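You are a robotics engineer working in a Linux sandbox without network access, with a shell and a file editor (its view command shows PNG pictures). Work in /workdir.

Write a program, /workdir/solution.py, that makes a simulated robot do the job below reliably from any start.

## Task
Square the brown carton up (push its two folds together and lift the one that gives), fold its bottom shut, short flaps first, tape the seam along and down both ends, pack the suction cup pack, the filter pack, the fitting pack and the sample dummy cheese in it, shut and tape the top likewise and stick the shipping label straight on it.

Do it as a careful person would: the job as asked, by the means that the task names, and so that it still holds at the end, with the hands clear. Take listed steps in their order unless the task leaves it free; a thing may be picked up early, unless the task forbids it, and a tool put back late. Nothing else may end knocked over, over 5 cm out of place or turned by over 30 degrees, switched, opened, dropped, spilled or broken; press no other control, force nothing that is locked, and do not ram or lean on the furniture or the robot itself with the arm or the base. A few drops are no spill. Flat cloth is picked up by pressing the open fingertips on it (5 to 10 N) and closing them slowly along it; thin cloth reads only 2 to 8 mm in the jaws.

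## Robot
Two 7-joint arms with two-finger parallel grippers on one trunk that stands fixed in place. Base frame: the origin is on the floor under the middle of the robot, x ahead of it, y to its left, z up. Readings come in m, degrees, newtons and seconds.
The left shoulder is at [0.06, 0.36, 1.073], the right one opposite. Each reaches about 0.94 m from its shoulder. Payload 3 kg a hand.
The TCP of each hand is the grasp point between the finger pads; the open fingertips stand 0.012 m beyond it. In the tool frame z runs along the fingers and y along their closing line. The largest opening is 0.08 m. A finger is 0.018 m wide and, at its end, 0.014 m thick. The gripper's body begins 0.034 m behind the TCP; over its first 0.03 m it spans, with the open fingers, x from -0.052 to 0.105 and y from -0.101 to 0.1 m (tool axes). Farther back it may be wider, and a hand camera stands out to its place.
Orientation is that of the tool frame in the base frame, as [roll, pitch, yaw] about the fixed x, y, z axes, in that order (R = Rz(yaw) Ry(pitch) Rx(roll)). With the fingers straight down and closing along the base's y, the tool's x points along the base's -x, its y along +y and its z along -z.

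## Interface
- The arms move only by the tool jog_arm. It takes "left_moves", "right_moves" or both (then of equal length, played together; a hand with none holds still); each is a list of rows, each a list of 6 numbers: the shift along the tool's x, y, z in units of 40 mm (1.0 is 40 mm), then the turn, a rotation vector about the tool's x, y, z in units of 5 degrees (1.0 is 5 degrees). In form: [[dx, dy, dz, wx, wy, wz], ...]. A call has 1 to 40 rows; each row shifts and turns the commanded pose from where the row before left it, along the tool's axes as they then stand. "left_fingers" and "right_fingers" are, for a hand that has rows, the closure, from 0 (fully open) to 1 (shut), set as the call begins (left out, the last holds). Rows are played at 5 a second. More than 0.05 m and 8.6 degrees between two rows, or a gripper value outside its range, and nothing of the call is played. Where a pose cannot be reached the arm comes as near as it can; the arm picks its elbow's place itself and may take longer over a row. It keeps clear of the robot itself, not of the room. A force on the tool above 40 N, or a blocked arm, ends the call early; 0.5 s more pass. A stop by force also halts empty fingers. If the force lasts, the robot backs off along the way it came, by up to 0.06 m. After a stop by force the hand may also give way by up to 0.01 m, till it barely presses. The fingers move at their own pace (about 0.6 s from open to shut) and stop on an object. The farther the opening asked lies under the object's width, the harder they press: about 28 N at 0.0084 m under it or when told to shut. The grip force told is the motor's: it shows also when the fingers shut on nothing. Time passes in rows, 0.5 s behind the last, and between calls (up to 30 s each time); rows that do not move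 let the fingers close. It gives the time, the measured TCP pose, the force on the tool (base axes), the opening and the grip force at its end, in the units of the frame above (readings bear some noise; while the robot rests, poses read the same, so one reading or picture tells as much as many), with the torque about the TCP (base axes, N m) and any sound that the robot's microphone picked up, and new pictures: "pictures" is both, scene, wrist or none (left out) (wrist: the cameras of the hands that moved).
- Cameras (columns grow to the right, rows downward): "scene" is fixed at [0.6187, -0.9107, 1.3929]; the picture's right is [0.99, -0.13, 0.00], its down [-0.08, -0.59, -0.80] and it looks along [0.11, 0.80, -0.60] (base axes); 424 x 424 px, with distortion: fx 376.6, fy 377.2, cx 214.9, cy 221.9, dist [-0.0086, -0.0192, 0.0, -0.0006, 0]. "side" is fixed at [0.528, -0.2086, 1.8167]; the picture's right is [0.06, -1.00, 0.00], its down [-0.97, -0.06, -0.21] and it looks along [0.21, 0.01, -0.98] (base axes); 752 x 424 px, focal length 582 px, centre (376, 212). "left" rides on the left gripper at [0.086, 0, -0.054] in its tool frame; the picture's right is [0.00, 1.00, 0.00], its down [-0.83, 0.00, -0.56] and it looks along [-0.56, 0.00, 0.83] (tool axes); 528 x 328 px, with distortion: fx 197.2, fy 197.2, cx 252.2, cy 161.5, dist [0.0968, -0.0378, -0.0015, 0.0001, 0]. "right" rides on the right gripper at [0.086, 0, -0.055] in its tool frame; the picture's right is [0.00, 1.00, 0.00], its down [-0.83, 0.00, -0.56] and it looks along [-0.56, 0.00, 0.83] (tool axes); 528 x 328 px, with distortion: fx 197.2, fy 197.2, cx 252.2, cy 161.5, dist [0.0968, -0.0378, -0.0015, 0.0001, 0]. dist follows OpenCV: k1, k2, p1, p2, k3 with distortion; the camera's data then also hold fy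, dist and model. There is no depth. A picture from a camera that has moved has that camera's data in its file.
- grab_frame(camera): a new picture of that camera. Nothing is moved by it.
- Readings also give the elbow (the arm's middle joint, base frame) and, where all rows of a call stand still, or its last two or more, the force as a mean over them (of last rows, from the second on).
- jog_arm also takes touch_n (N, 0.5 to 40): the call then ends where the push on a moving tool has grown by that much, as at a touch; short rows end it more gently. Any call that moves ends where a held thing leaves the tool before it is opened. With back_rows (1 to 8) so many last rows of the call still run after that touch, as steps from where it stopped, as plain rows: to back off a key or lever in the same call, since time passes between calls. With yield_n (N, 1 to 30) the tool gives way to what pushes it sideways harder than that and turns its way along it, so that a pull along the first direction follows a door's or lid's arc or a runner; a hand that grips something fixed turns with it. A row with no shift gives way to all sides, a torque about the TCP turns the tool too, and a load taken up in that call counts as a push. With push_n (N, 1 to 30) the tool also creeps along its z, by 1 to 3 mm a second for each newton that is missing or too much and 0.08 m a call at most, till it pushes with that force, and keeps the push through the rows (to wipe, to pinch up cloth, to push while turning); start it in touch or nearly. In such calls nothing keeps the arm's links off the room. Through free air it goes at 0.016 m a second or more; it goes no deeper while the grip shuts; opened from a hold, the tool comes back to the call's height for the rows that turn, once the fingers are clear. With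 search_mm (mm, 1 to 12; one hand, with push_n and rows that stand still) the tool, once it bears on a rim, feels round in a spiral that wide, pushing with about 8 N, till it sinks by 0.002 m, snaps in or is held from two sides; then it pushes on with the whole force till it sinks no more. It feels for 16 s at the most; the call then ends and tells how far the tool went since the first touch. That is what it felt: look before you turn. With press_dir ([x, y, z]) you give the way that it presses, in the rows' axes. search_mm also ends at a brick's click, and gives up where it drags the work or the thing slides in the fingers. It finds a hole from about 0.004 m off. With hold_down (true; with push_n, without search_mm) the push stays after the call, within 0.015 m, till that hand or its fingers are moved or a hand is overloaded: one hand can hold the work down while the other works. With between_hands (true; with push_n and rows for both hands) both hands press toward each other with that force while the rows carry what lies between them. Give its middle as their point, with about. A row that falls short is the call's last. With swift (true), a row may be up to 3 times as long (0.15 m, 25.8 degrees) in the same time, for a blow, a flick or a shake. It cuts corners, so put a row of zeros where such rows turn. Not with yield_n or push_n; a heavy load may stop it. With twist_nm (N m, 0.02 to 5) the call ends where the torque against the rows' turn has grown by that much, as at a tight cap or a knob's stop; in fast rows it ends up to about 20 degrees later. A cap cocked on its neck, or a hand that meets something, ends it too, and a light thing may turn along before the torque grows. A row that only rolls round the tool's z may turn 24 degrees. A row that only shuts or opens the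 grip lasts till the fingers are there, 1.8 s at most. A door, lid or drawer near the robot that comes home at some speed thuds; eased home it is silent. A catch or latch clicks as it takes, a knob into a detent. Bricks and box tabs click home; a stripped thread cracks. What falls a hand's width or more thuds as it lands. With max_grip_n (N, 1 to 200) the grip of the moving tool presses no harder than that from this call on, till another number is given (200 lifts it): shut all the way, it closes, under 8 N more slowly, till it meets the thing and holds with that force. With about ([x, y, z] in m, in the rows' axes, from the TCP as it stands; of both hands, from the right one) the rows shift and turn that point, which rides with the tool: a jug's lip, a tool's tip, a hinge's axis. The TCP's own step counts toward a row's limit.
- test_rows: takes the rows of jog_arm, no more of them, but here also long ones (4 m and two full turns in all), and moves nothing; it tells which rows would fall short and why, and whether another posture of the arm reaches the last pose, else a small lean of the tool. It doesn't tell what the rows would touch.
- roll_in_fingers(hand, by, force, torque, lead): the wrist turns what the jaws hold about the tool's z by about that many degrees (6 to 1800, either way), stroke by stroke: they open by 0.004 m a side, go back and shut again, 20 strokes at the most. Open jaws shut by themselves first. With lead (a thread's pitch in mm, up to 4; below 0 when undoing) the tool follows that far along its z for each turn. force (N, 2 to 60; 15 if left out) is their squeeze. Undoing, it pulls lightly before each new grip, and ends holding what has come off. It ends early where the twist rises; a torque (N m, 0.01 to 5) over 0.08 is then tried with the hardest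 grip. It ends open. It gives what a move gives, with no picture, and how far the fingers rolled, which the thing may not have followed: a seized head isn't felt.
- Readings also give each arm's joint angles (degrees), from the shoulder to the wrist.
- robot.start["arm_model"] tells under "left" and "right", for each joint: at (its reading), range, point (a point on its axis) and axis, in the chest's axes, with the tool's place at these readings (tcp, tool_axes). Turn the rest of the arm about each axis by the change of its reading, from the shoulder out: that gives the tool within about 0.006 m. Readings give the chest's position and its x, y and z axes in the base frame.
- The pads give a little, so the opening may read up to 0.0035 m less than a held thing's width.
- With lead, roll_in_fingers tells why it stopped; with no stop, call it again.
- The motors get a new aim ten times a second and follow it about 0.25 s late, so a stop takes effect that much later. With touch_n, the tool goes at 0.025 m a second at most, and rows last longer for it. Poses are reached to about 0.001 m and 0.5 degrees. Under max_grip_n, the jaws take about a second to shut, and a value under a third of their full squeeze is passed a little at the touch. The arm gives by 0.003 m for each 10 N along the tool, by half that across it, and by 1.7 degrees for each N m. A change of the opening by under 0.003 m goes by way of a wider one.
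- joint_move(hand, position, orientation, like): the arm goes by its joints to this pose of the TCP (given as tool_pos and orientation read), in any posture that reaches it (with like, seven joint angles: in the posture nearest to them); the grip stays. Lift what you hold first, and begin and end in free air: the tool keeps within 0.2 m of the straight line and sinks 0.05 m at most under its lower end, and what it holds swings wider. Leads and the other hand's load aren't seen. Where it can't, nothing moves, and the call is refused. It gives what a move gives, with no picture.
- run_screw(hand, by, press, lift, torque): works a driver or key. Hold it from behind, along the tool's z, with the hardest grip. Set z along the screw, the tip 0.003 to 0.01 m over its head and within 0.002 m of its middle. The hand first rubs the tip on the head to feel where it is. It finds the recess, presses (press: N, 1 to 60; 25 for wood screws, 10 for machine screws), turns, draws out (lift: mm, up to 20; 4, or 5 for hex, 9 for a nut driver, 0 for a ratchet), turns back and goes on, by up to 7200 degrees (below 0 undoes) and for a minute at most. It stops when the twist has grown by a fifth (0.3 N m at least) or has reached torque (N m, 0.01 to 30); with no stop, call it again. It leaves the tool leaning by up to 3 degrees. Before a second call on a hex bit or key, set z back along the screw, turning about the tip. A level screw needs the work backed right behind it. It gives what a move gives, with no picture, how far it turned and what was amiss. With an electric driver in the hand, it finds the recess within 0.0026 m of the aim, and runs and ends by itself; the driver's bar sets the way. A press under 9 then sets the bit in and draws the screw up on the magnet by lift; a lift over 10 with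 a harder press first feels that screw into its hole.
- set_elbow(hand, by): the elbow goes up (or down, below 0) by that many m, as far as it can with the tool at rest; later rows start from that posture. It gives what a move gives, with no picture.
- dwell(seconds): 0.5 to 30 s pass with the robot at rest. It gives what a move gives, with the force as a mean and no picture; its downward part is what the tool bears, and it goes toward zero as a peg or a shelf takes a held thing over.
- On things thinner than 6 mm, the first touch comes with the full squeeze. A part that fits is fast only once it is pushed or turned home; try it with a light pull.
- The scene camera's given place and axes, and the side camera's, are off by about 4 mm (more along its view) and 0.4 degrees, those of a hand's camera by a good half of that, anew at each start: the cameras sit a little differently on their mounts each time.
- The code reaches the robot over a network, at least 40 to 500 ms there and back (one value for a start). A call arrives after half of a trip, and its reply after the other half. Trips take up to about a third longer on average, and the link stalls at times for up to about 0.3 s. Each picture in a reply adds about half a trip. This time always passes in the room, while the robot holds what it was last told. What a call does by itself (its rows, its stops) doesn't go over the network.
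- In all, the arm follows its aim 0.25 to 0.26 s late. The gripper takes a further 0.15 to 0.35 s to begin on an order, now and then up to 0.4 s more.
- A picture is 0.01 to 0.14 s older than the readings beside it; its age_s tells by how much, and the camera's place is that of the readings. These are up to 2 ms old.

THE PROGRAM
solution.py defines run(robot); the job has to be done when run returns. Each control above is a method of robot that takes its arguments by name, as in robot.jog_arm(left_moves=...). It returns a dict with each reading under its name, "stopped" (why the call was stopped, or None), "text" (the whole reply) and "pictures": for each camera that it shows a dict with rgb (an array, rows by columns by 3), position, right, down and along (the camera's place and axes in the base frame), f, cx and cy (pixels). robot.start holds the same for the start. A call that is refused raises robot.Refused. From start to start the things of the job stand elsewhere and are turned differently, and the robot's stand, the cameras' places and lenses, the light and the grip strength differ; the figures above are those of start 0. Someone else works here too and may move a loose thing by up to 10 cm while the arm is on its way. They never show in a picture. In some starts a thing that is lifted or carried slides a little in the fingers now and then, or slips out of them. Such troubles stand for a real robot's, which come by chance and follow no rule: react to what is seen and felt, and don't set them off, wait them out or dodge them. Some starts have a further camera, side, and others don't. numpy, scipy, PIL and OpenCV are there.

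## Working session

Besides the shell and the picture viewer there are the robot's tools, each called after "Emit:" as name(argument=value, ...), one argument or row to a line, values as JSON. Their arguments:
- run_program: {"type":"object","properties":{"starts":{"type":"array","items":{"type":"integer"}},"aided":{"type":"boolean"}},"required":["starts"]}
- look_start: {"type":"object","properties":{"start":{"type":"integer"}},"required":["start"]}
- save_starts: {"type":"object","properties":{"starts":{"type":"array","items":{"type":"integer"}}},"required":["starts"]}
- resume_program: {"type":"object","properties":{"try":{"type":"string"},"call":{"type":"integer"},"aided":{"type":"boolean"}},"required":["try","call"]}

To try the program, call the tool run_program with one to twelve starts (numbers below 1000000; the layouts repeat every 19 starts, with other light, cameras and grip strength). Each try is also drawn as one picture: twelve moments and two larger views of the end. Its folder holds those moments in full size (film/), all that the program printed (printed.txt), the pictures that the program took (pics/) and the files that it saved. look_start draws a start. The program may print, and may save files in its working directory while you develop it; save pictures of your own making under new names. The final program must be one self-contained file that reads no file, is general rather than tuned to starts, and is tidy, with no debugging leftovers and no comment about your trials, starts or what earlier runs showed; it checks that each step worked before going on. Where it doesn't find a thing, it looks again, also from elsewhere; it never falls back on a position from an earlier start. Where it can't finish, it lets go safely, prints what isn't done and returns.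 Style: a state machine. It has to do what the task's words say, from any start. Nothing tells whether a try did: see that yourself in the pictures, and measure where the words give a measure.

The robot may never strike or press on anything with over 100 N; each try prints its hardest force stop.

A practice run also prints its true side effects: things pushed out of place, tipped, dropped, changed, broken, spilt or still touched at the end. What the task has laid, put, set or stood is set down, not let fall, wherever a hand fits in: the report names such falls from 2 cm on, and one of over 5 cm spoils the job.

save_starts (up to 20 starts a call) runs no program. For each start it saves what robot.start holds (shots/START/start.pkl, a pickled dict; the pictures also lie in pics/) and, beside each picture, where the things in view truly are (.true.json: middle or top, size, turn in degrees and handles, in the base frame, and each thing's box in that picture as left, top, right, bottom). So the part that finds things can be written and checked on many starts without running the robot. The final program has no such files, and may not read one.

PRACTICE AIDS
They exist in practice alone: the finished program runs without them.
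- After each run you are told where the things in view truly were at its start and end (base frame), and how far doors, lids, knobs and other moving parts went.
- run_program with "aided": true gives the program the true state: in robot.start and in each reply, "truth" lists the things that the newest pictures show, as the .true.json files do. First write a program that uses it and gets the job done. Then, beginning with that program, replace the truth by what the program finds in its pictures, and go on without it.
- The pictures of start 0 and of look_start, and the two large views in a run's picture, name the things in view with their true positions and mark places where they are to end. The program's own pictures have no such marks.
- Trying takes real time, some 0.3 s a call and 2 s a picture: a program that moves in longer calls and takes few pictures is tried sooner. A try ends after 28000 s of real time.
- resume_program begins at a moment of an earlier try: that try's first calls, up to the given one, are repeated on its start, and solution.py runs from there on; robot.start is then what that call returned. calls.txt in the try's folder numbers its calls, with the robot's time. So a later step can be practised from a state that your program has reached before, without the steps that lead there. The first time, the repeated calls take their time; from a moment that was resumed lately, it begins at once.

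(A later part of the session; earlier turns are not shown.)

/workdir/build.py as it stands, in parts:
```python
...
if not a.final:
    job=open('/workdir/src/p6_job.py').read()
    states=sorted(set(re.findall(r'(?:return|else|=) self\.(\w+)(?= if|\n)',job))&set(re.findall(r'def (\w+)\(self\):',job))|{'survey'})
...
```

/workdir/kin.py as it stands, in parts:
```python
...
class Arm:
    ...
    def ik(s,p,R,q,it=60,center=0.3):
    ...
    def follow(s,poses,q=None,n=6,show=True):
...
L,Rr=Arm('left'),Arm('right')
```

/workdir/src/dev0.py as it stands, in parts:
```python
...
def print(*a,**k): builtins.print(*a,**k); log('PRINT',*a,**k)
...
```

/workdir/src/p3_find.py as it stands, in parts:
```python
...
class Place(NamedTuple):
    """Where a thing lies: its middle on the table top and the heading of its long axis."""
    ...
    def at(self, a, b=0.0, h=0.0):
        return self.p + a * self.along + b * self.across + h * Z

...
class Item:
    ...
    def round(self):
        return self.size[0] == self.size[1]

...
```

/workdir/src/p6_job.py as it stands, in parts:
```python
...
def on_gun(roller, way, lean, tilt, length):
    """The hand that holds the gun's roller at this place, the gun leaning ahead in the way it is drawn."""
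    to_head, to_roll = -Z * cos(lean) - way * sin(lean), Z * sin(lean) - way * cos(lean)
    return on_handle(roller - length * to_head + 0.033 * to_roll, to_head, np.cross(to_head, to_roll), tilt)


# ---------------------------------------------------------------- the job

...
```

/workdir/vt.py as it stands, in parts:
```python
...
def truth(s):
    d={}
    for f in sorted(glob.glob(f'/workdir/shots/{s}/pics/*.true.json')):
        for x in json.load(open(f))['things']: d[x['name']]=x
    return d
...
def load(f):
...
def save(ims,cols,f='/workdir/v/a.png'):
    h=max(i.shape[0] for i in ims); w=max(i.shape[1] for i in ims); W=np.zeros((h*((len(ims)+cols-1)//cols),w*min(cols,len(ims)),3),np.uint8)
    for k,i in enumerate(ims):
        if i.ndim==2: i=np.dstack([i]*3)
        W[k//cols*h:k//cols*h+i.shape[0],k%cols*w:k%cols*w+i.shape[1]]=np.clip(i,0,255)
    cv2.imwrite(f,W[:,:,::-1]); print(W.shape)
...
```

```bash
cd /workdir && awk '/STATE take_gun call/{c++} c==1' runs/053_start61/log.txt | awk '/STATE turn_over|STATE hold_flaps/{exit} {print}' | cut -c1-190 | sed 's/ q\[[^]]*\]//g' | head -120
```

```text
STATE take_gun call 89 t=245 02:48:12
# 90 travel:1185 t=249 R[0.738 -0.605 0.986] F[1 -0 -0] w0.0795
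# 91 look right ['see_gun', 'look_from']
    find gun (array([ 0.7047, -0.6191,  0.7398]), np.float64(10.1), 0.81) ([[0.705, -0.62, 0.769]], 10.0)
# 92 travel_down:1349 t=252 R[0.733 -0.616 0.804] F[-0 0 0] w0.0557
# 93 reach_in:1209 t=255 R[0.731 -0.615 0.768] F[0 -1 1] w0.0557
# 94 take_gun:1624 t=257 R[0.731 -0.614 0.768] F[0 0 0] w0.0220
# 95 take_gun:1627 t=261 R[0.731 -0.615 0.909] F[-1 0 -5] w0.0220
STATE aim_gun call 95 t=261 02:48:34
# 96 aim_gun:1654 t=269 R[0.820 -0.211 1.154] F[-0 -1 -5] w0.0220
# 97 look left ['g', 'aim_gun']
    roller -0.0075 tilt 41.0 88
# 98 aim_gun:1660 t=270 R[0.819 -0.210 1.153] F[-0 -0 -5] w0.0220
# 99 look left ['g', 'aim_gun']
    roller -0.0005 tilt 38.94393135718604 90
# 100 aim_gun:1665 t=272 R[0.845 -0.210 1.073] F[-0 0 -4] w0.0220
# 101 roller_touch:1645 t=274 R[0.833 -0.210 1.074] F[2 0 -5] w0.0220 STOP touch
    rollerplace 0.1218 -0.0485
STATE tape_far_half call 101 t=274 02:49:06
# 102 roll_on_end:1674 t=277 R[0.831 -0.211 1.074] F[3 -0 -4] w0.0220
    rollerplace 0.1205 -0.0487
# 103 roll_on_end:1676 t=281 R[0.827 -0.211 1.116] F[3 -0 -4] w0.0222
    rollerplace 0.1169 -0.0066
# 104 tape_far_half:1694 t=282 R[0.814 -0.209 1.117] F[-0 1 -4] w0.0219
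# 105 tape_far_half:1697 t=285 R[0.782 -0.210 1.143] F[1 0 -4] w0.0219
# 106 roller_touch:1645 t=286 R[0.781 -0.210 1.137] F[-0 0 -4] w0.0219 >>heard: rip STOP touch
    rollerplace 0.0987 0.0138
# 107 roll:1681 t=288 R[0.789 -0.211 1.137] F[0 0 -2] w0.0219
# 108 roll:1681 t=289 R[0.767 -0.210 1.137] F[1 0 5] w0.0219 >>heard: rip
# 109 roll:1681 t=291 R[0.743 -0.212 1.137] F[1 0 6] w0.0219 >>heard: rip
# 110 roll:1681 t=293 R[0.719 -0.211 1.137] F[1 -0 4] w0.0219 >>heard: rip
STATE shift_hold call 110 t=293 02:49:39
# 111 shift_hold:1708 t=298 L[0.695 -0.093 0.967] F[0 0 -0] w0.0562
# 112 shift_hold:1711 t=299 L[0.695 -0.145 0.931] F[1 -0 -0] w0.0562
# 113 shift_hold:1712 t=301 L[0.694 -0.146 0.929] F[-2 -0 15] w0.0562
STATE tape_near_half call 113 t=301 02:49:53
# 114 roll:1681 t=304 R[0.674 -0.210 1.134] F[0 -0 3] w0.0219 >>heard: rip
# 115 roll:1681 t=306 R[0.613 -0.210 1.125] F[-0 0 2] w0.0219 >>heard: rip
# 116 roll:1681 t=309 R[0.549 -0.211 1.111] F[-0 0 3] w0.0219 >>heard: rip
# 117 roll:1681 t=312 R[0.498 -0.211 1.095] F[0 -0 2] w0.0219 >>heard: rip
# 118 roll:1681 t=314 R[0.459 -0.212 1.079] F[-0 0 2] w0.0219 >>heard: rip, rip
# 119 roll:1681 t=316 R[0.438 -0.211 1.069] F[-0 0 2] w0.0223
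STATE cut_tape call 119 t=316 02:50:22
# 120 cut_tape:1723 t=319 R[0.415 -0.214 1.050] F[0 1 -4] w0.0218
# 121 roller_touch:1645 t=320 R[0.426 -0.214 1.050] F[0 0 -5] w0.0222 STOP touch
    rollerplace -0.1168 -0.0105
# 122 roll_on_end:1674 t=323 R[0.430 -0.214 1.050] F[-3 -0 -3] w0.0224
    rollerplace -0.1143 -0.0125
# 123 roll_on_end:1676 t=327 R[0.437 -0.214 1.014] F[-3 0 -4] w0.0234
    rollerplace -0.1081 -0.0484
# 124 cut_tape:1732 t=328 R[0.454 -0.214 1.029] F[-1 0 -5] w0.0234
    rollerplace -0.1073 -0.0482
# 125 cut_tape:1732 t=330 R[0.466 -0.214 1.038] F[-3 -0 -2] w0.0234 >>heard: snap
# 126 cut_tape:1733 t=331 R[0.438 -0.213 1.038] F[-1 0 -4] w0.0234
# 127 cut_tape:1741 t=334 L[0.695 0.004 1.038] F[0 1 -1] w0.0562 R[0.493 -0.213 1.173] F[-0 0 -4] w0.0223
STATE return_gun call 127 t=334 02:50:49
# 128 return_gun:1754 t=341 R[0.728 -0.615 0.840] F[1 -1 -3] w0.0217
# 129 return_gun:1755 t=345 R[0.731 -0.613 0.769] F[1 1 -1] w0.0217 STOP touch
# 130 return_gun:1758 t=347 R[0.731 -0.613 0.769] F[0 0 -0] w0.0559
# 131 return_gun:1759 t=348 R[0.730 -0.612 0.870] F[-1 1 1] w0.0559
# 132 travel:1185 t=351 R[0.743 -0.606 0.988] F[-0 0 1] w0.0801
# 133 look right ['see_gun', 'look_from']
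    find gun (array([ 0.7071, -0.618 ,  0.7398]), np.float64(10.6), 0.82) ([[0.707, -0.618, 0.769]], 10.0)
STATE check_tape call 133 t=351 02:51:16
# 134 travel:1185 t=355 L[0.664 0.181 1.084] F[0 -0 -0] w0.0562
# 135 travel:1185 t=358 R[0.699 -0.209 1.091] F[-0 -1 0] w0.0801
# 136 look right ['see_box', 'look_from']
    truebox [ 0.6965 -0.208   0.9118] yaw 0.0 skew -1.8 | [0.694, -0.285, 0.864] yaw 0.0 tilt 90 bb=90 bt=2 bw=92 fb=90 ft=1 lb=90 lw=88 rb=90 rw=88
    box [ 0.6958 -0.2076  0.9118] yaw -0.5 skew 0.8 score 0.51 taped 0.018
    tape cover [0.72 0.68 0.75 0.76 0.76 0.73 0.67 0.64 0.6  0.57 0.58]
# 137 check_tape:1775 t=360 R[0.596 -0.208 0.966] F[-0 -0 -0] w0.0801
# 138 look right ['g', 'check_tape']
    tape cover [-0.01  0.01  0.01]
# 139 check_tape:1777 t=362 R[0.602 -0.208 1.023] F[0 -1 -1] w0.0801
# 140 check_tape:1775 t=368 R[0.792 -0.207 0.966] F[0 0 1] w0.0801
# 141 look right ['g', 'check_tape']
    tape cover [0.01 0.02 0.  ]
# 142 check_tape:1777 t=368 R[0.790 -0.212 1.027] F[-0 -0 -1] w0.0801
PRINT check_tape: tape is missing from the seam or from an end
# 143 open_and_rise:1168 t=370 R[0.790 -0.211 1.026] F[1 -1 1] w0.0801
# 144 open_and_rise:1170 t=371 R[0.790 -0.211 1.079] F[0 -0 1] w0.0801
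# 145 travel:1185 t=377 R[0.663 -0.599 1.083] F[-0 0 0] w0.0801
# 146 open_and_rise:1168 t=379 L[0.664 0.180 1.083] F[0 0 -0] w0.0763
```

```bash
cd /workdir && for s in 79 82; do echo == $s; grep -n "" runs/053_start$s/log.txt | sed 's/ q\[[^]]*\]//g' | cut -c1-220 | awk '/STATE cut_tape/{buf=""} {buf=buf"\n"$0} END{print buf}' | head -32; done; ls runs/053_start79 | grep -v state_ | tail -30
```

```text
== 79

202:STATE cut_tape call 149 t=380 02:51:35
203:# 150 cut_tape:1723 t=383 R[0.413 -0.223 1.049] F[-0 1 -4] w0.0221
204:# 151 roller_touch:1645 t=385 R[0.426 -0.223 1.050] F[0 -1 -4] w0.0221 STOP touch
205:    rollerplace -0.1170 -0.0120
206:# 152 roll_on_end:1674 t=388 R[0.432 -0.223 1.049] F[-3 -0 -4] w0.0226 >>heard: rip
207:    rollerplace -0.1125 -0.0140
208:# 153 roll_on_end:1676 t=391 R[0.437 -0.222 1.015] F[-3 0 -4] w0.0233 >>heard: rip
209:    rollerplace -0.1072 -0.0482
210:# 154 cut_tape:1732 t=393 R[0.453 -0.221 1.029] F[-2 -0 -5] w0.0233
211:    rollerplace -0.1075 -0.0482
212:# 155 cut_tape:1732 t=394 R[0.464 -0.220 1.039] F[-2 -1 -4] w0.0233 >>heard: snap
213:# 156 cut_tape:1733 t=396 R[0.435 -0.222 1.039] F[0 -1 -5] w0.0227
214:# 157 cut_tape:1741 t=398 L[0.681 0.004 1.039] F[-0 0 0] w0.0562 R[0.491 -0.220 1.173] F[0 0 -4] w0.0223
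215:STATE return_gun call 157 t=398 02:52:05
216:# 158 return_gun:1754 t=402 R[0.691 -0.489 1.116] F[-0 -1 1] w0.0000 >>heard: thud STOP stopped in row 19 (right hand): the held thing left the tool; the commanded pose is now the measured one
217:PRINT return_gun: stopped in row 19 (right hand): the held thing left the tool; the commanded pose is now the measured one
218:STATE return_gun call 158 t=402 02:52:10
219:# 159 travel:1185 t=406 R[0.710 -0.689 0.986] F[-0 -0 -1] w0.0795
220:# 160 look right ['see_gun', 'look_from']
221:    find gun None ([[0.48, -0.217, 1.196]], 1.0)
222:# 161 travel:1185 t=408 R[0.663 -0.599 1.082] F[1 -0 0] w0.0795
223:# 162 look right ['see_gun', 'look_from']
224:    find gun None ([[0.48, -0.217, 1.196]], 1.0)
225:# 163 travel:1185 t=410 R[0.723 -0.521 1.081] F[-0 -1 0] w0.0795
226:# 164 look right ['see_gun', 'look_from']
227:    find gun None ([[0.902, -0.267, 0.772]], -129.0)
228:# 165 travel:1185 t=413 R[0.668 -0.711 1.079] F[0 -0 0] w0.0795
229:# 166 look right ['see_gun', 'look_from']
230:    find gun None ([[0.902, -0.267, 0.772]], -129.0)
231:PRINT return_gun: the tape gun is not to be seen
232:STATE return_gun call 166 t=413 02:52:23
== 82

188:STATE cut_tape call 136 t=353 02:51:26
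189:# 137 cut_tape:1723 t=356 R[0.396 -0.247 1.049] F[-0 -0 -4] w0.0219
190:# 138 roller_touch:1645 t=358 R[0.405 -0.247 1.050] F[-0 -1 -5] w0.0219 >>heard: rip STOP touch
191:    rollerplace -0.1213 -0.0127
192:# 139 roll_on_end:1674 t=360 R[0.408 -0.247 1.049] F[-5 1 -3] w0.0219
193:    rollerplace -0.1205 -0.0148
194:# 140 roll_on_end:1676 t=364 R[0.410 -0.248 1.017] F[-6 -0 -2] w0.0219 >>heard: rip, rip
195:    rollerplace -0.1187 -0.0475
196:# 141 cut_tape:1732 t=366 R[0.425 -0.248 1.032] F[-2 1 -4] w0.0219
197:    rollerplace -0.1187 -0.0458
198:# 142 cut_tape:1732 t=368 R[0.436 -0.248 1.040] F[-1 0 -4] w0.0219
199:    rollerplace -0.1187 -0.0461
200:# 143 cut_tape:1732 t=369 R[0.446 -0.248 1.046] F[-1 -0 -4] w0.0219 >>heard: snap
201:# 144 cut_tape:1733 t=370 R[0.416 -0.248 1.046] F[-0 0 -4] w0.0219
202:# 145 cut_tape:1741 t=373 L[0.678 -0.030 1.040] F[0 0 -0] w0.0561 R[0.475 -0.249 1.174] F[-0 0 -3] w0.0219
203:STATE return_gun call 145 t=373 02:52:00
204:# 146 return_gun:1754 t=377 R[0.675 -0.455 1.166] F[2 -1 -1] w0.0001 >>heard: thud, thud STOP stopped in row 15 (right hand): the held thing left the tool; the commanded pose is now the measured one
205:PRINT return_gun: stopped in row 15 (right hand): the held thing left the tool; the commanded pose is now the measured one
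206:STATE return_gun call 146 t=377 02:52:03
207:# 147 travel:1185 t=381 R[0.694 -0.722 0.985] F[0 0 0] w0.0801
208:# 148 look right ['see_gun', 'look_from']
209:    find gun None ([[0.832, -0.655, 0.761]], 141.0)
210:# 149 travel:1185 t=383 R[0.661 -0.603 1.082] F[1 1 0] w0.0801
211:# 150 look right ['see_gun', 'look_from']
212:    find gun None ([[0.832, -0.655, 0.761]], 141.0)
213:# 151 travel:1185 t=385 R[0.726 -0.519 1.080] F[0 -0 1] w0.0801
214:# 152 look right ['see_gun', 'look_from']
215:    find gun None ([[0.832, -0.655, 0.761]], 141.0)
216:# 153 travel:1185 t=388 R[0.666 -0.714 1.077] F[1 0 0] w0.0801
217:# 154 look right ['see_gun', 'look_from']
218:    find gun None ([[0.832, -0.655, 0.761]], 141.0)
shot_036_right.pkl
shot_039_left.pkl
shot_049_left.pkl
shot_052_right.pkl
shot_059_right.pkl
shot_076_right.pkl
shot_083_scene.pkl
shot_089_right.pkl
shot_101_scene.pkl
shot_119_right.pkl
shot_121_right.pkl
shot_127_left.pkl
shot_129_left.pkl
shot_160_right.pkl
shot_162_right.pkl
shot_164_right.pkl
shot_166_right.pkl
shot_168_right.pkl
shot_170_right.pkl
shot_172_right.pkl
shot_174_right.pkl
shot_176_right.pkl
shot_178_right.pkl
shot_180_right.pkl
shot_182_right.pkl
shot_184_right.pkl
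shot_186_right.pkl
shot_188_right.pkl
shot_190_right.pkl
solution.py
```

```bash
cd /workdir && cat kin.py | head -60; cat vt.py | head -50; cat mont.py
```

```text
import numpy as np
from scipy.spatial.transform import Rotation as Rot
np.set_printoptions(precision=3, suppress=True, linewidth=160)
X,Y,Z=np.eye(3)
DOWN=np.diag([-1.,1,-1])
def rot(axis, deg):
    a=np.array(axis,float); return Rot.from_rotvec(a/np.linalg.norm(a)*np.radians(deg)).as_matrix()
def zaxis(z,xhint):
    z=np.array(z,float); z/=np.linalg.norm(z); x=np.array(xhint,float); x=x-z*(x@z); x/=np.linalg.norm(x)
    return np.array([x,np.cross(z,x),z]).T
import pickle
M=pickle.load(open('/workdir/shots/0/start.pkl','rb'))['arm_model']
def rv(a,t):
    K=np.array([[0,-a[2],a[1]],[a[2],0,-a[0]],[-a[1],a[0],0]]); return np.eye(3)+np.sin(t)*K+(1-np.cos(t))*K@K
class Arm:
    def __init__(s,h):
        m=M[h]; s.at=np.array(m['at']); s.lim=np.array(m['range']); s.P=np.array(m['point'])+[0,0,1.073]
        s.A=np.array(m['axis']); s.A/=np.linalg.norm(s.A,axis=1)[:,None]; s.tcp=np.array(m['tcp'])+[0,0,1.073]; s.R0=Rot.from_matrix(np.array(m['tool_axes']).T).as_matrix()
    def fk(s,q):
        R=np.eye(3); t=np.zeros(3); P=[];A=[]
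        for i in range(7):
            P.append(R@s.P[i]+t); A.append(R@s.A[i])
            r=rv(s.A[i],np.radians(q[i]-s.at[i])); t=t+R@(s.P[i]-r@s.P[i]); R=R@r
        return R@s.tcp+t,R@s.R0,np.array(P),np.array(A)
    def ik(s,p,R,q,it=60,center=0.3):
        q=np.array(q,float); mid=s.lim.mean(1); half=(s.lim[:,1]-s.lim[:,0])/2
        for k in range(it):
            pp,RR,P,A=s.fk(q)
            e=np.r_[p-pp,0.3*Rot.from_matrix(R@RR.T).as_rotvec()]
            J=np.r_[np.cross(A,pp-P).T,0.3*A.T]
            Ji=J.T@np.linalg.inv(J@J.T+1e-4*np.eye(6))
            g=-center*((q-mid)/half)**5*(k<it-8)
            d=Ji@e+(np.eye(7)-np.linalg.pinv(J)@J)@g
            d*=min(1,0.2/max(1e-9,abs(d).max()))
            q=np.clip(q+np.degrees(d),s.lim[:,0],s.lim[:,1])
        pp,RR,P,A=s.fk(q)
        return q,np.linalg.norm(p-pp)+0.3*Rot.from_matrix(R@RR.T).magnitude()
    def margin(s,q): return np.minimum(q-s.lim[:,0],s.lim[:,1]-q)
    def follow(s,poses,q=None,n=6,show=True):
        q=s.at.copy() if q is None else q; out=[]
        for p,R in poses:
            p0,R0,_,_=s.fk(q); w=Rot.from_matrix(R0.T@R).as_rotvec(); worst=0; mm=999
            for j in range(1,n+1):
                q,e=s.ik(p0+(np.array(p)-p0)*j/n,R0@Rot.from_rotvec(w*j/n).as_matrix(),q,it=22); worst=max(worst,e); mm=min(mm,s.margin(q).min())
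            out.append((q,worst,mm))
            if show: print('  ',np.array(p),'q',np.round(q).astype(int),'err %.3f'%worst,'margin %.0f'%mm,'j',s.margin(q).argmin()+1,'elbow',np.round(s.fk(q)[2][3],2))
        return out
L,Rr=Arm('left'),Arm('right')
import glob,pickle,json,os
for f in ('p1_arms','p2_shot','p3_find','p4_box'):
    if os.path.exists(f'/workdir/src/{f}.py'): exec(open(f'/workdir/src/{f}.py').read())
np.set_printoptions(precision=3, suppress=True, linewidth=200)
def truth(s):
    d={}
    for f in sorted(glob.glob(f'/workdir/shots/{s}/pics/*.true.json')):
        for x in json.load(open(f))['things']: d[x['name']]=x
    return d
def starts(): return sorted(int(x) for x in os.listdir('/workdir/shots'))
def alltruth():
    T={}
    for s in starts(): T.setdefault(s%19,{}).update(truth(s))
    return T
def startshots(s,cal=True):
    D=pickle.load(open(f'/workdir/shots/{s}/start.pkl','rb')); d=D['pictures']; out=[]
    for h in HANDS:
        tool=Pose(np.array(D[h+'_tool_pos']),Rotation.from_euler('xyz',D[h+'_orientation'],degrees=True).as_matrix())
        S=Shot(d[h],tool); S=Shot(d[h],tool,S.find_mount(S) if cal else (0,0,0)); out.append(S.balance(S.wood(.74)))
    return out
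def load(f):
    p=pickle.load(open(f,'rb')); p['rgb']=cv2.imdecode(p['rgb'],1)
    if 'tool' in p: tool=Pose(*p['tool'])
    else:
        R=np.array([p[k] for k in('right','down','along')]).T@Shot.AXES; tool=Pose(np.array(p['position'])-R@Shot.PLACE,R)
    S=Shot(p,tool,p.get('mount',(0,0,0)))
    if 'mount' not in p: S=Shot(p,tool,S.find_mount(S))
    S.truth=p['truth']; S.caller=p['caller']; S.name=f; S.tool=tool; S.extra=p.get('extra')
    return S.balance(p['wood'] if 'wood' in p else S.wood(.74))
def gridpts(c,yaw,hx,hy,res):
    a=heading(yaw); b=np.cross(Z,a); xs=np.arange(-hx,hx+1e-9,res); ys=np.arange(hy,-hy-1e-9,-res)
    return np.array(c)+xs[None,:,None]*a+ys[:,None,None]*b
def save(ims,cols,f='/workdir/v/a.png'):
    h=max(i.shape[0] for i in ims); w=max(i.shape[1] for i in ims); W=np.zeros((h*((len(ims)+cols-1)//cols),w*min(cols,len(ims)),3),np.uint8)
    for k,i in enumerate(ims):
        if i.ndim==2: i=np.dstack([i]*3)
        W[k//cols*h:k//cols*h+i.shape[0],k%cols*w:k%cols*w+i.shape[1]]=np.clip(i,0,255)
    cv2.imwrite(f,W[:,:,::-1]); print(W.shape)
def truebox(T,rim):
    if 'brown carton' not in T or 'brown carton back wall' not in T: return None
    f,b=T['brown carton'],T['brown carton back wall']; F,B=np.array(f['centre']),np.array(b['centre'])
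    yaw=wrap(f['yaw'],180); c=(F+B)/2; sk=None
    for k in('brown carton left wall','brown carton right wall'):
        if k in T: sk=(T[k]['now']-90)*(1 if rim>.88 else -1)
    if sk is None: sk=(90-b['now'])*(1 if rim>.88 else -1)
    if 'brown carton left wall' in T and 'brown carton right wall' in T:
        yaw=wrap(azimuth(np.array(T['brown carton left wall']['centre'])-T['brown carton right wall']['centre']),180)
    return Place(at_height(c,rim),float(yaw)),sk
STAGE={'true_up':'up','turn_over':'up','fold_short_flaps':'spread','pack_top':'spread','fold_short_flaps_top':'spread','check_tape':'taped','check_tape_top':'taped'}
import sys,glob
from PIL import Image, ImageDraw
# usage: mont.py out cols scale files...
out,cols,sc=sys.argv[1],int(sys.argv[2]),float(sys.argv[3]); fs=sys.argv[4:]
ims=[]
for f in fs:
    crop=None
    if '@' in f: f,c=f.split('@'); crop=tuple(map(int,c.split(',')))
    im=Image.open(f).convert('RGB')
    if f.endswith(('left.png','right.png')) and crop is None: im=im.rotate(180)
    if crop: im=im.crop(crop)
    im=im.resize((int(im.width*sc),int(im.height*sc)),Image.LANCZOS)
    ImageDraw.Draw(im).text((3,3),f.split('/')[-1][:-4],fill=(255,255,0)); ims.append(im)
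w=max(i.width for i in ims); h=max(i.height for i in ims)
W=Image.new('RGB',(w*min(cols,len(ims)),h*((len(ims)+cols-1)//cols)))
for i,im in enumerate(ims): W.paste(im,((i%cols)*w,(i//cols)*h))
W.save(out); print(W.size)
```

```bash
cd /workdir && rm -f v/a.png && cat > /tmp/x.py <<'E'
exec(open('/workdir/vt.py').read())
ims=[]
for f in ['runs/053_start79/shot_160_right.pkl','runs/053_start79/shot_164_right.pkl','runs/053_start82/shot_148_right.pkl','runs/053_start82/shot_150_right.pkl']:
    S=load(f); print(S.truth.get('blue tape gun')); ims.append(S.rgb[::-1,::-1])
save(ims,2)
E
python3 - < /tmp/x.py; grep -c . runs/053_start74/log.txt; grep -n -B8 -A6 "out of reach" runs/053_start74/log.txt | cut -c1-260 | head -60
```

```text
None
None
{'name': 'blue tape gun', 'centre': [0.77, -0.582, 0.767], 'size': [0.307, 0.125, 0.058], 'yaw': 141.0, 'tilt': 176, 'foot_top_z': [0.727, 0.808], 'handles': [[0.832, -0.655, 0.761]]}
None
(656, 1056, 3)
415
127-# 90 travel:1185 t=264 R[0.729 -0.633 0.977] F[0 0 -1] w0.0798 q[-28 51 14 53 -16 92 -16]
128-# 91 look right ['see_gun', 'look_from']
129-    find gun (array([ 0.7733, -0.7039,  0.7399]), np.float64(51.4), 0.72) ([[0.778, -0.705, 0.769]], 52.0)
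130-# 92 travel_down:1349 t=268 R[0.793 -0.685 0.801] F[0 0 1] w0.0559 q[-43 73 31 51 -8 57 -81]
131-# 93 reach_in:1209 t=270 R[0.789 -0.683 0.768] F[0 0 -0] w0.0559 q[-43 75 30 51 -8 55 -82]
132-# 94 take_gun:1624 t=272 R[0.788 -0.683 0.768] F[-1 -1 4] w0.0223 q[-43 75 30 51 -8 55 -82]
133-# 95 take_gun:1627 t=276 R[0.789 -0.684 0.909] F[-0 0 -4] w0.0223 q[-46 61 34 57 -9 62 -78]
134-STATE aim_gun call 95 t=276 02:49:36
135:# 96 aim_gun:1654 t=278 R[0.789 -0.685 1.079] F[-0 0 -4] w0.0223 q[-38 62 32 28 -7 88 -75] >>right hand out of reach, approached as far as the arm can: row 6 (row 6: the arm is stretched; short by 0.008 m and 0.0 degrees)
136:# 97 aim_gun:1654 t=279 R[0.787 -0.684 1.085] F[0 -1 -4] w0.0223 q[-38 61 31 27 -6 89 -75] >>right hand out of reach, approached as far as the arm can: row 1 (row 1: the arm is stretched; short by 0.01 m and 0.0 degrees)
137:PRINT aim_gun: a pose was out of reach
138-STATE return_gun call 97 t=279 02:49:43
139-# 98 return_gun:1754 t=282 R[0.760 -0.556 0.842] F[0 0 -4] w0.0223 q[-42 46 28 98 8 23 -62]
140-# 99 return_gun:1755 t=287 R[0.760 -0.556 0.769] F[-0 -0 -3] w0.0223 q[-42 56 28 95 7 16 -65] STOP touch
141-# 100 return_gun:1758 t=288 R[0.760 -0.556 0.769] F[0 1 -1] w0.0560 q[-41 55 26 95 7 17 -64]
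142-# 101 return_gun:1759 t=290 R[0.758 -0.557 0.866] F[0 -0 -0] w0.0560 q[-43 43 29 100 8 24 -61]
143-# 102 travel:1185 t=293 R[0.760 -0.541 0.991] F[0 0 -0] w0.0800 q[-20 52 13 50 -13 94 -10]
```

View /workdir/v/a.png

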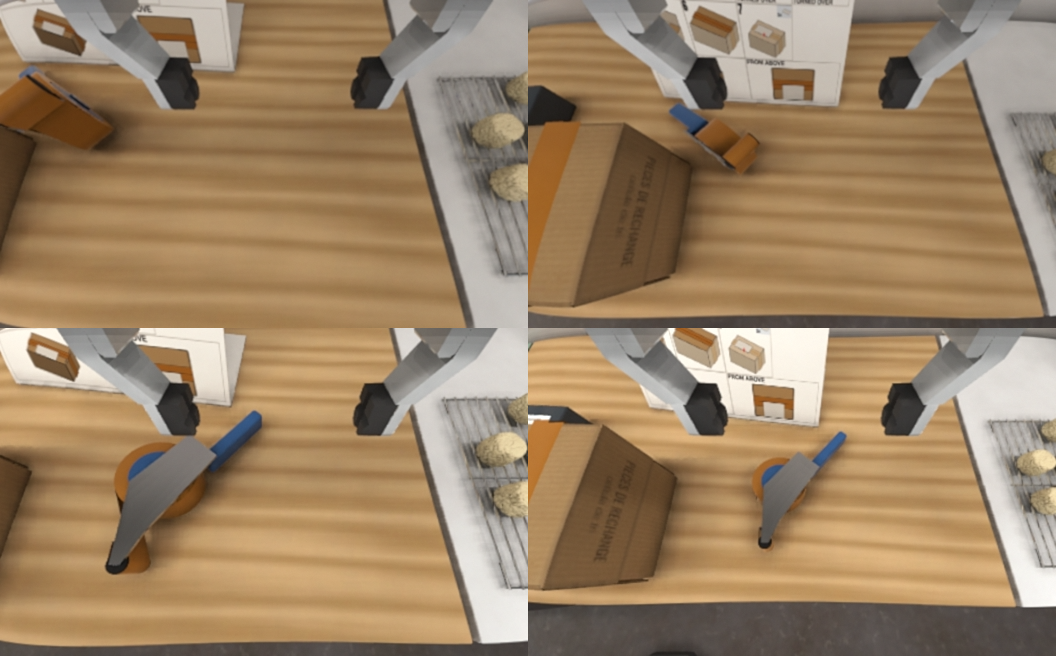

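```bash
cd /workdir && grep -H "held thing left" runs/*/log.txt | grep -v PRINT | sed 's/ q\[[^]]*\]//g; s/the commanded pose.*//; s/runs\///; s/\/log.txt//' | cut -c1-200; echo; for r in 046 047 048 049 050 051 052 053; do echo $r $(ls -d runs/${r}_* | wc -l) guncarries $(cat runs/${r}_*/log.txt | grep -c "STATE return_gun"); done; cat /tmp/inj.py
```

```text
051_start46:# 188 pick:1260 t=500 R[0.691 0.065 0.839] F[0 1 -1] w0.0001 STOP stopped in row 4 (right hand): the held thing left the tool; 
051_start46:# 238 pick:1260 t=620 R[0.585 0.038 0.828] F[-0 0 -1] w0.0000 STOP stopped in row 5 (right hand): the held thing left the tool; 
051_start50:# 223 travel:1100 t=569 R[0.733 -0.041 0.981] F[1 -2 -1] w0.0003 >>heard: thud STOP stopped in row 8 (right hand): the held thing left the tool; 
051_start57:# 190 travel:1100 t=506 R[0.680 -0.006 0.979] F[-1 0 0] w0.0000 >>heard: thud STOP stopped in row 12 (right hand): the held thing left the tool; 
052_start60:# 199 travel:1111 t=579 L[0.599 0.217 0.959] F[1 1 -3] w0.0000 >>heard: thud STOP stopped in row 9 (left hand): the held thing left the tool; 
052_start72:# 98 aim_gun:1570 t=292 R[0.729 -0.575 1.145] F[-1 1 0] w0.0000 >>heard: thud STOP stopped in row 10 (right hand): the held thing left the tool; 
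053_start71:# 224 pick:1345 t=575 L[0.654 0.182 0.820] F[-0 0 -1] w0.0002 STOP stopped in row 4 (left hand): the held thing left the tool; 
053_start71:# 237 pick:1345 t=606 L[0.653 0.183 0.819] F[0 -0 -0] w0.0000 STOP stopped in row 4 (left hand): the held thing left the tool; 
053_start74:# 84 take_gun:1627 t=252 R[0.760 -0.558 0.910] F[-0 0 0] w0.0000 STOP stopped in row 17 (right hand): the held thing left the tool; 
053_start77:# 110 take_gun:1627 t=291 R[0.753 -0.662 0.909] F[1 0 1] w0.0000 STOP stopped in row 17 (right hand): the held thing left the tool; 
053_start77:# 122 aim_gun:1654 t=316 R[0.697 -0.696 1.091] F[2 0 3] w0.0000 STOP stopped in row 8 (right hand): the held thing left the tool; 
053_start79:# 158 return_gun:1754 t=402 R[0.691 -0.489 1.116] F[-0 -1 1] w0.0000 >>heard: thud STOP stopped in row 19 (right hand): the held thing left the tool; 
053_start82:# 146 return_gun:1754 t=377 R[0.675 -0.455 1.166] F[2 -1 -1] w0.0001 >>heard: thud, thud STOP stopped in row 15 (right hand): the held thing left the tool; 
053_start84:# 246 pick:1345 t=652 L[0.777 0.195 0.819] F[-0 0 0] w0.0002 STOP stopped in row 4 (left hand): the held thing left the tool; 
053_start85:# 155 pick:1345 t=405 L[0.606 0.221 0.827] F[1 1 0] w0.0000 STOP stopped in row 4 (left hand): the held thing left the tool; 

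046 1 guncarries 2
047 2 guncarries 0
048 1 guncarries 0
049 4 guncarries 1
050 1 guncarries 0
051 12 guncarries 20
052 10 guncarries 21
053 12 guncarries 34

# ---- injected drops (practice only)
_travel=Job.travel; _go=Arms.go; INJ={'n':0}
def _which(job):
    return int(round(job.robot.start['left_tool_pos'][0]*1e4))
_pick=Job.pick
def _pick_inj(self,grip):
    _pick(self,grip)
    if not self.upright or INJ['n']>=2: return
    item=next(iter(self.site.items)); k=_which(self); want=[ITEMS[k%4],ITEMS[(k//4)%4]]
    if k%2==INJ_PARITY or item not in want or INJ.get(item.name): return
    INJ['n']+=1; INJ[item.name]=1; a=self.arms; h=grip.hand; mode=(k//16+INJ['n'])%3
    log('INJECT',item.name,'mode',mode,h)
    p=a.aim[h]
    if mode==0 and h=='right':
        self.travel(right=pointing(self.box.at(0.02,0.085,0.13),X,90))
    else:
        axis=p.R[:,0] if mode==1 else p.R[:,1]
        q=a.within_reach(h,p.up(0.08)); q2=max([q.turned(rot(axis,s*50),q.p) for s in(1,-1)],key=lambda x:a.slack(h,x))
        a.go(h,[q,q2])
    a.grip(h,0); raise Setback('injected drop')
INJ_PARITY=2
Job.pick=_pick_injcat: 'runs/047_*/log.txt': No such file or directory
cat: 'runs/048_*/log.txt': No such file or directory
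```

```bash
cd /workdir && grep -h "cut_tape:1723\|roll_on_end:1676" runs/053_start{61,82,71}/log.txt | cut -c1-200 | head -20; cat > /tmp/x.py <<'E'
exec(open('/workdir/vt.py').read())
import kin
src=open('/workdir/src/p6_job.py').read()
exec(src[:src.index('# ---------------------------------------------------------------- the job')])
for bx,by in ((0.68,-0.25),(0.68,-0.17),(0.71,-0.21)):
  for rim in (0.912,0.838):
    box=Place(np.array([bx,by,rim]),0.)
    for tilt in (40,22):
        print(bx,by,rim,tilt)
        r=lambda a,h,l: on_gun(box.at(a,0,h),-box.along,l,tilt,0.235)
        q=np.array([-20,30,10,90,-60,90,-60.])
        q,e=kin.Rr.ik(*r(0.06,0.012,12),q,it=150)
        o=kin.Rr.follow([r(-0.015,.012,27),r(-0.07,.012,45),r(-0.103,.012,55),r(-0.127,-.008,65),r(-0.127,-.008,72),r(-0.11,-.048,72),r(-0.11,-.048,80)],q,show=False)
        for q,w,m in o[2:]: print('    ',np.round(q).astype(int),'%.3f %.0f'%(w,m))
print(kin.Rr.lim)
E
python3 - < /tmp/x.py
```

```text
# 103 roll_on_end:1676 t=281 R[0.827 -0.211 1.116] F[3 -0 -4] w0.0222 q[-13 45 24 59 35 74 82]
# 120 cut_tape:1723 t=319 R[0.415 -0.214 1.050] F[0 1 -4] w0.0218 q[-15 -43 24 172 107 59 -5]
# 123 roll_on_end:1676 t=327 R[0.437 -0.214 1.014] F[-3 0 -4] w0.0234 q[-17 -30 26 168 111 58 -14]
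# 163 roll_on_end:1676 t=426 R[0.827 -0.185 1.116] F[4 0 -3] w0.0221 q[-8 44 19 59 37 73 83]
# 180 cut_tape:1723 t=464 R[0.414 -0.186 1.049] F[0 -1 -5] w0.0221 q[-4 -41 23 170 114 48 -5]
# 183 roll_on_end:1676 t=472 R[0.437 -0.187 1.014] F[-3 1 -3] w0.0231 q[-8 -29 24 167 118 50 -15]
# 223 roll_on_end:1676 t=571 R[0.827 -0.186 1.117] F[4 -0 -5] w0.0224 q[-6 44 14 58 44 75 80]
# 240 cut_tape:1723 t=609 R[0.415 -0.190 1.050] F[0 0 -5] w0.0219 q[-3 -39 17 170 109 52 -7]
# 243 roll_on_end:1676 t=616 R[0.438 -0.190 1.013] F[-2 -0 -3] w0.0234 q[-5 -27 18 166 114 53 -18]
# 120 roll_on_end:1676 t=316 R[0.807 -0.247 1.117] F[5 -0 -4] w0.0219 q[-17 42 18 68 58 81 68] >>heard: rip, rip
# 137 cut_tape:1723 t=356 R[0.396 -0.247 1.049] F[-0 -0 -4] w0.0219 q[-25 -31 12 169 88 84 -13]
# 140 roll_on_end:1676 t=364 R[0.410 -0.248 1.017] F[-6 -0 -2] w0.0219 q[-25 -22 13 166 89 81 -19] >>heard: rip, rip
# 118 roll_on_end:1676 t=311 R[0.823 -0.206 1.117] F[5 1 -3] w0.0222 q[-7 43 13 60 43 76 79] >>heard: rip
# 135 cut_tape:1723 t=350 R[0.408 -0.214 1.052] F[0 -0 -3] w0.0221 q[-4 -42 14 172 103 53 -4]
# 138 roll_on_end:1676 t=358 R[0.427 -0.213 1.018] F[-4 0 -3] w0.0224 q[-5 -31 14 169 108 53 -14] >>heard: rip, rip
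# 328 roll_on_end:1676 t=830 R[0.823 -0.211 1.042] F[4 -1 -4] w0.0223 q[-2 43 5 69 52 71 70] >>heard: rip, rip
# 345 cut_tape:1723 t=869 R[0.409 -0.203 0.978] F[1 0 -4] w0.0221 q[2 -26 11 172 118 51 -25]
# 348 roll_on_end:1676 t=876 R[0.427 -0.203 0.950] F[-5 1 -2] w0.0225 q[-0 -16 10 168 119 53 -31] >>heard: rip, snap, rip
0.68 -0.25 0.912 40
     [  0  99   0   6  84 106 119] 0.963 0
     [ -9  99   0   6  85 103 119] 1.050 0
     [-13  99   0   6  85 101 119] 1.103 0
     [-15  99   0   6  85 102 119] 1.083 0
     [-18  99   0   6  84 100 119] 1.140 0
0.68 -0.25 0.912 22
     [ -5 -29  -6 164  85  74 -11] 0.000 10
     [ -4 -30 -11 173  87  75 -30] 0.000 1
     [ -2 -26 -15 174  88  76 -44] 0.023 0
     [  4 -11 -20 171  91  78 -53] 0.000 0
     [  6  -2 -23 170  93  85 -69] 0.000 3
0.68 -0.25 0.838 40
     [ 19 -29 -18 170 103  44 -25] 0.000 4
     [ 51 -42 -62 174 109  31 -61] 0.030 0
     [ 62 -61 -88 174 109  18 -88] 0.010 0
     [  74  -56 -101  169  108   25  -94] 0.000 1
     [  78  -59 -115  168   99   32 -104] 0.000 5
0.68 -0.25 0.838 22
     [-11 -15   0 164  90  76 -25] 0.000 10
     [ -9 -10  -6 171  92  79 -47] 0.000 3
     [ -8  -3  -9 171  92  82 -61] 0.000 3
     [ -9  10  -6 165  95  84 -68] 0.000 4
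     [-17  19  -1 163  94  87 -82] 0.000 9
0.68 -0.17 0.912 40
     [ 38 -37 -14 164 112  25 -16] 0.000 10
     [ 47 -42 -27 173 135  27 -54] 0.000 1
     [ 59 -46 -47 174 141  29 -80] 0.021 0
     [ 75 -43 -71 172 139  34 -92] 0.000 0
     [  83  -54  -94  172  133   36 -114] 0.000 2
0.68 -0.17 0.912 22
     [ 16 -29  -8 164  98  59 -12] 0.000 10
     [ 37 -34 -30 173 103  52 -36] 0.000 1
     [ 62 -46 -60 174 101  36 -56] 0.000 0
     [ 79 -49 -81 169 100  32 -67] 0.000 1
     [ 84 -51 -93 169  99  35 -83] 0.000 5
0.68 -0.17 0.838 40
     [ 32 -25 -13 166 124  37 -32] 0.000 8
     [ 58 -27 -46 174 137  42 -68] 0.000 0
     [  83  -47  -87  172  137   36 -103] 0.000 0
     [  95  -52 -105  167  133   37 -111] 0.000 3
     [  97  -62 -119  165  122   40 -124] 0.000 7
0.68 -0.17 0.838 22
     [  4 -16   2 164 105  67 -26] 0.000 10
     [ 17 -11 -12 171 110  71 -49] 0.000 3
     [ 27  -5 -24 172 112  77 -63] 0.000 2
     [ 22   9 -19 167 114  84 -68] 0.000 3
     [  0  18   0 165 112  87 -83] 0.000 8
0.71 -0.21 0.912 40
     [ 31 -34 -18 163 101  32 -12] 0.000 11
     [ 51 -44 -41 170 120  24 -51] 0.000 4
     [ 61 -51 -59 172 127  23 -77] 0.000 2
     [ 73 -47 -76 168 126  28 -86] 0.000 3
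     [  78  -54  -93  169  122   32 -103] 0.000 5
0.71 -0.21 0.912 22
     [  3 -23  -4 159  92  68 -12] 0.000 15
     [ 12 -25 -16 169  96  67 -33] 0.000 5
     [ 25 -23 -30 171  97  66 -47] 0.000 3
     [ 39 -10 -44 166 100  72 -54] 0.000 4
     [ 41   1 -48 167 104  84 -68] 0.000 7
0.71 -0.21 0.838 40
     [ 24 -21 -15 163 113  42 -28] 0.000 11
     [ 48 -23 -44 171 124  46 -59] 0.000 3
     [ 77 -45 -86 170 124  34 -91] 0.000 3
     [  89  -52 -104  163  122   32 -101] 0.000 6
     [  91  -61 -115  163  114   35 -114] 0.000 11
0.71 -0.21 0.838 22
     [ -8 -11   5 159  97  72 -25] 0.000 15
     [ -3  -6  -1 167 102  76 -47] 0.000 7
     [ -2  -1  -4 167 103  80 -60] 0.000 7
     [ -6  11   0 162 104  81 -66] 0.000 8
     [-19  20  10 160 102  83 -81] 0.000 13
[[-164.  164.]
 [ -99.   99.]
 [-164.  164.]
 [   6.  174.]
 [-164.  164.]
 [ -33.  179.]
 [-209.  119.]]
```

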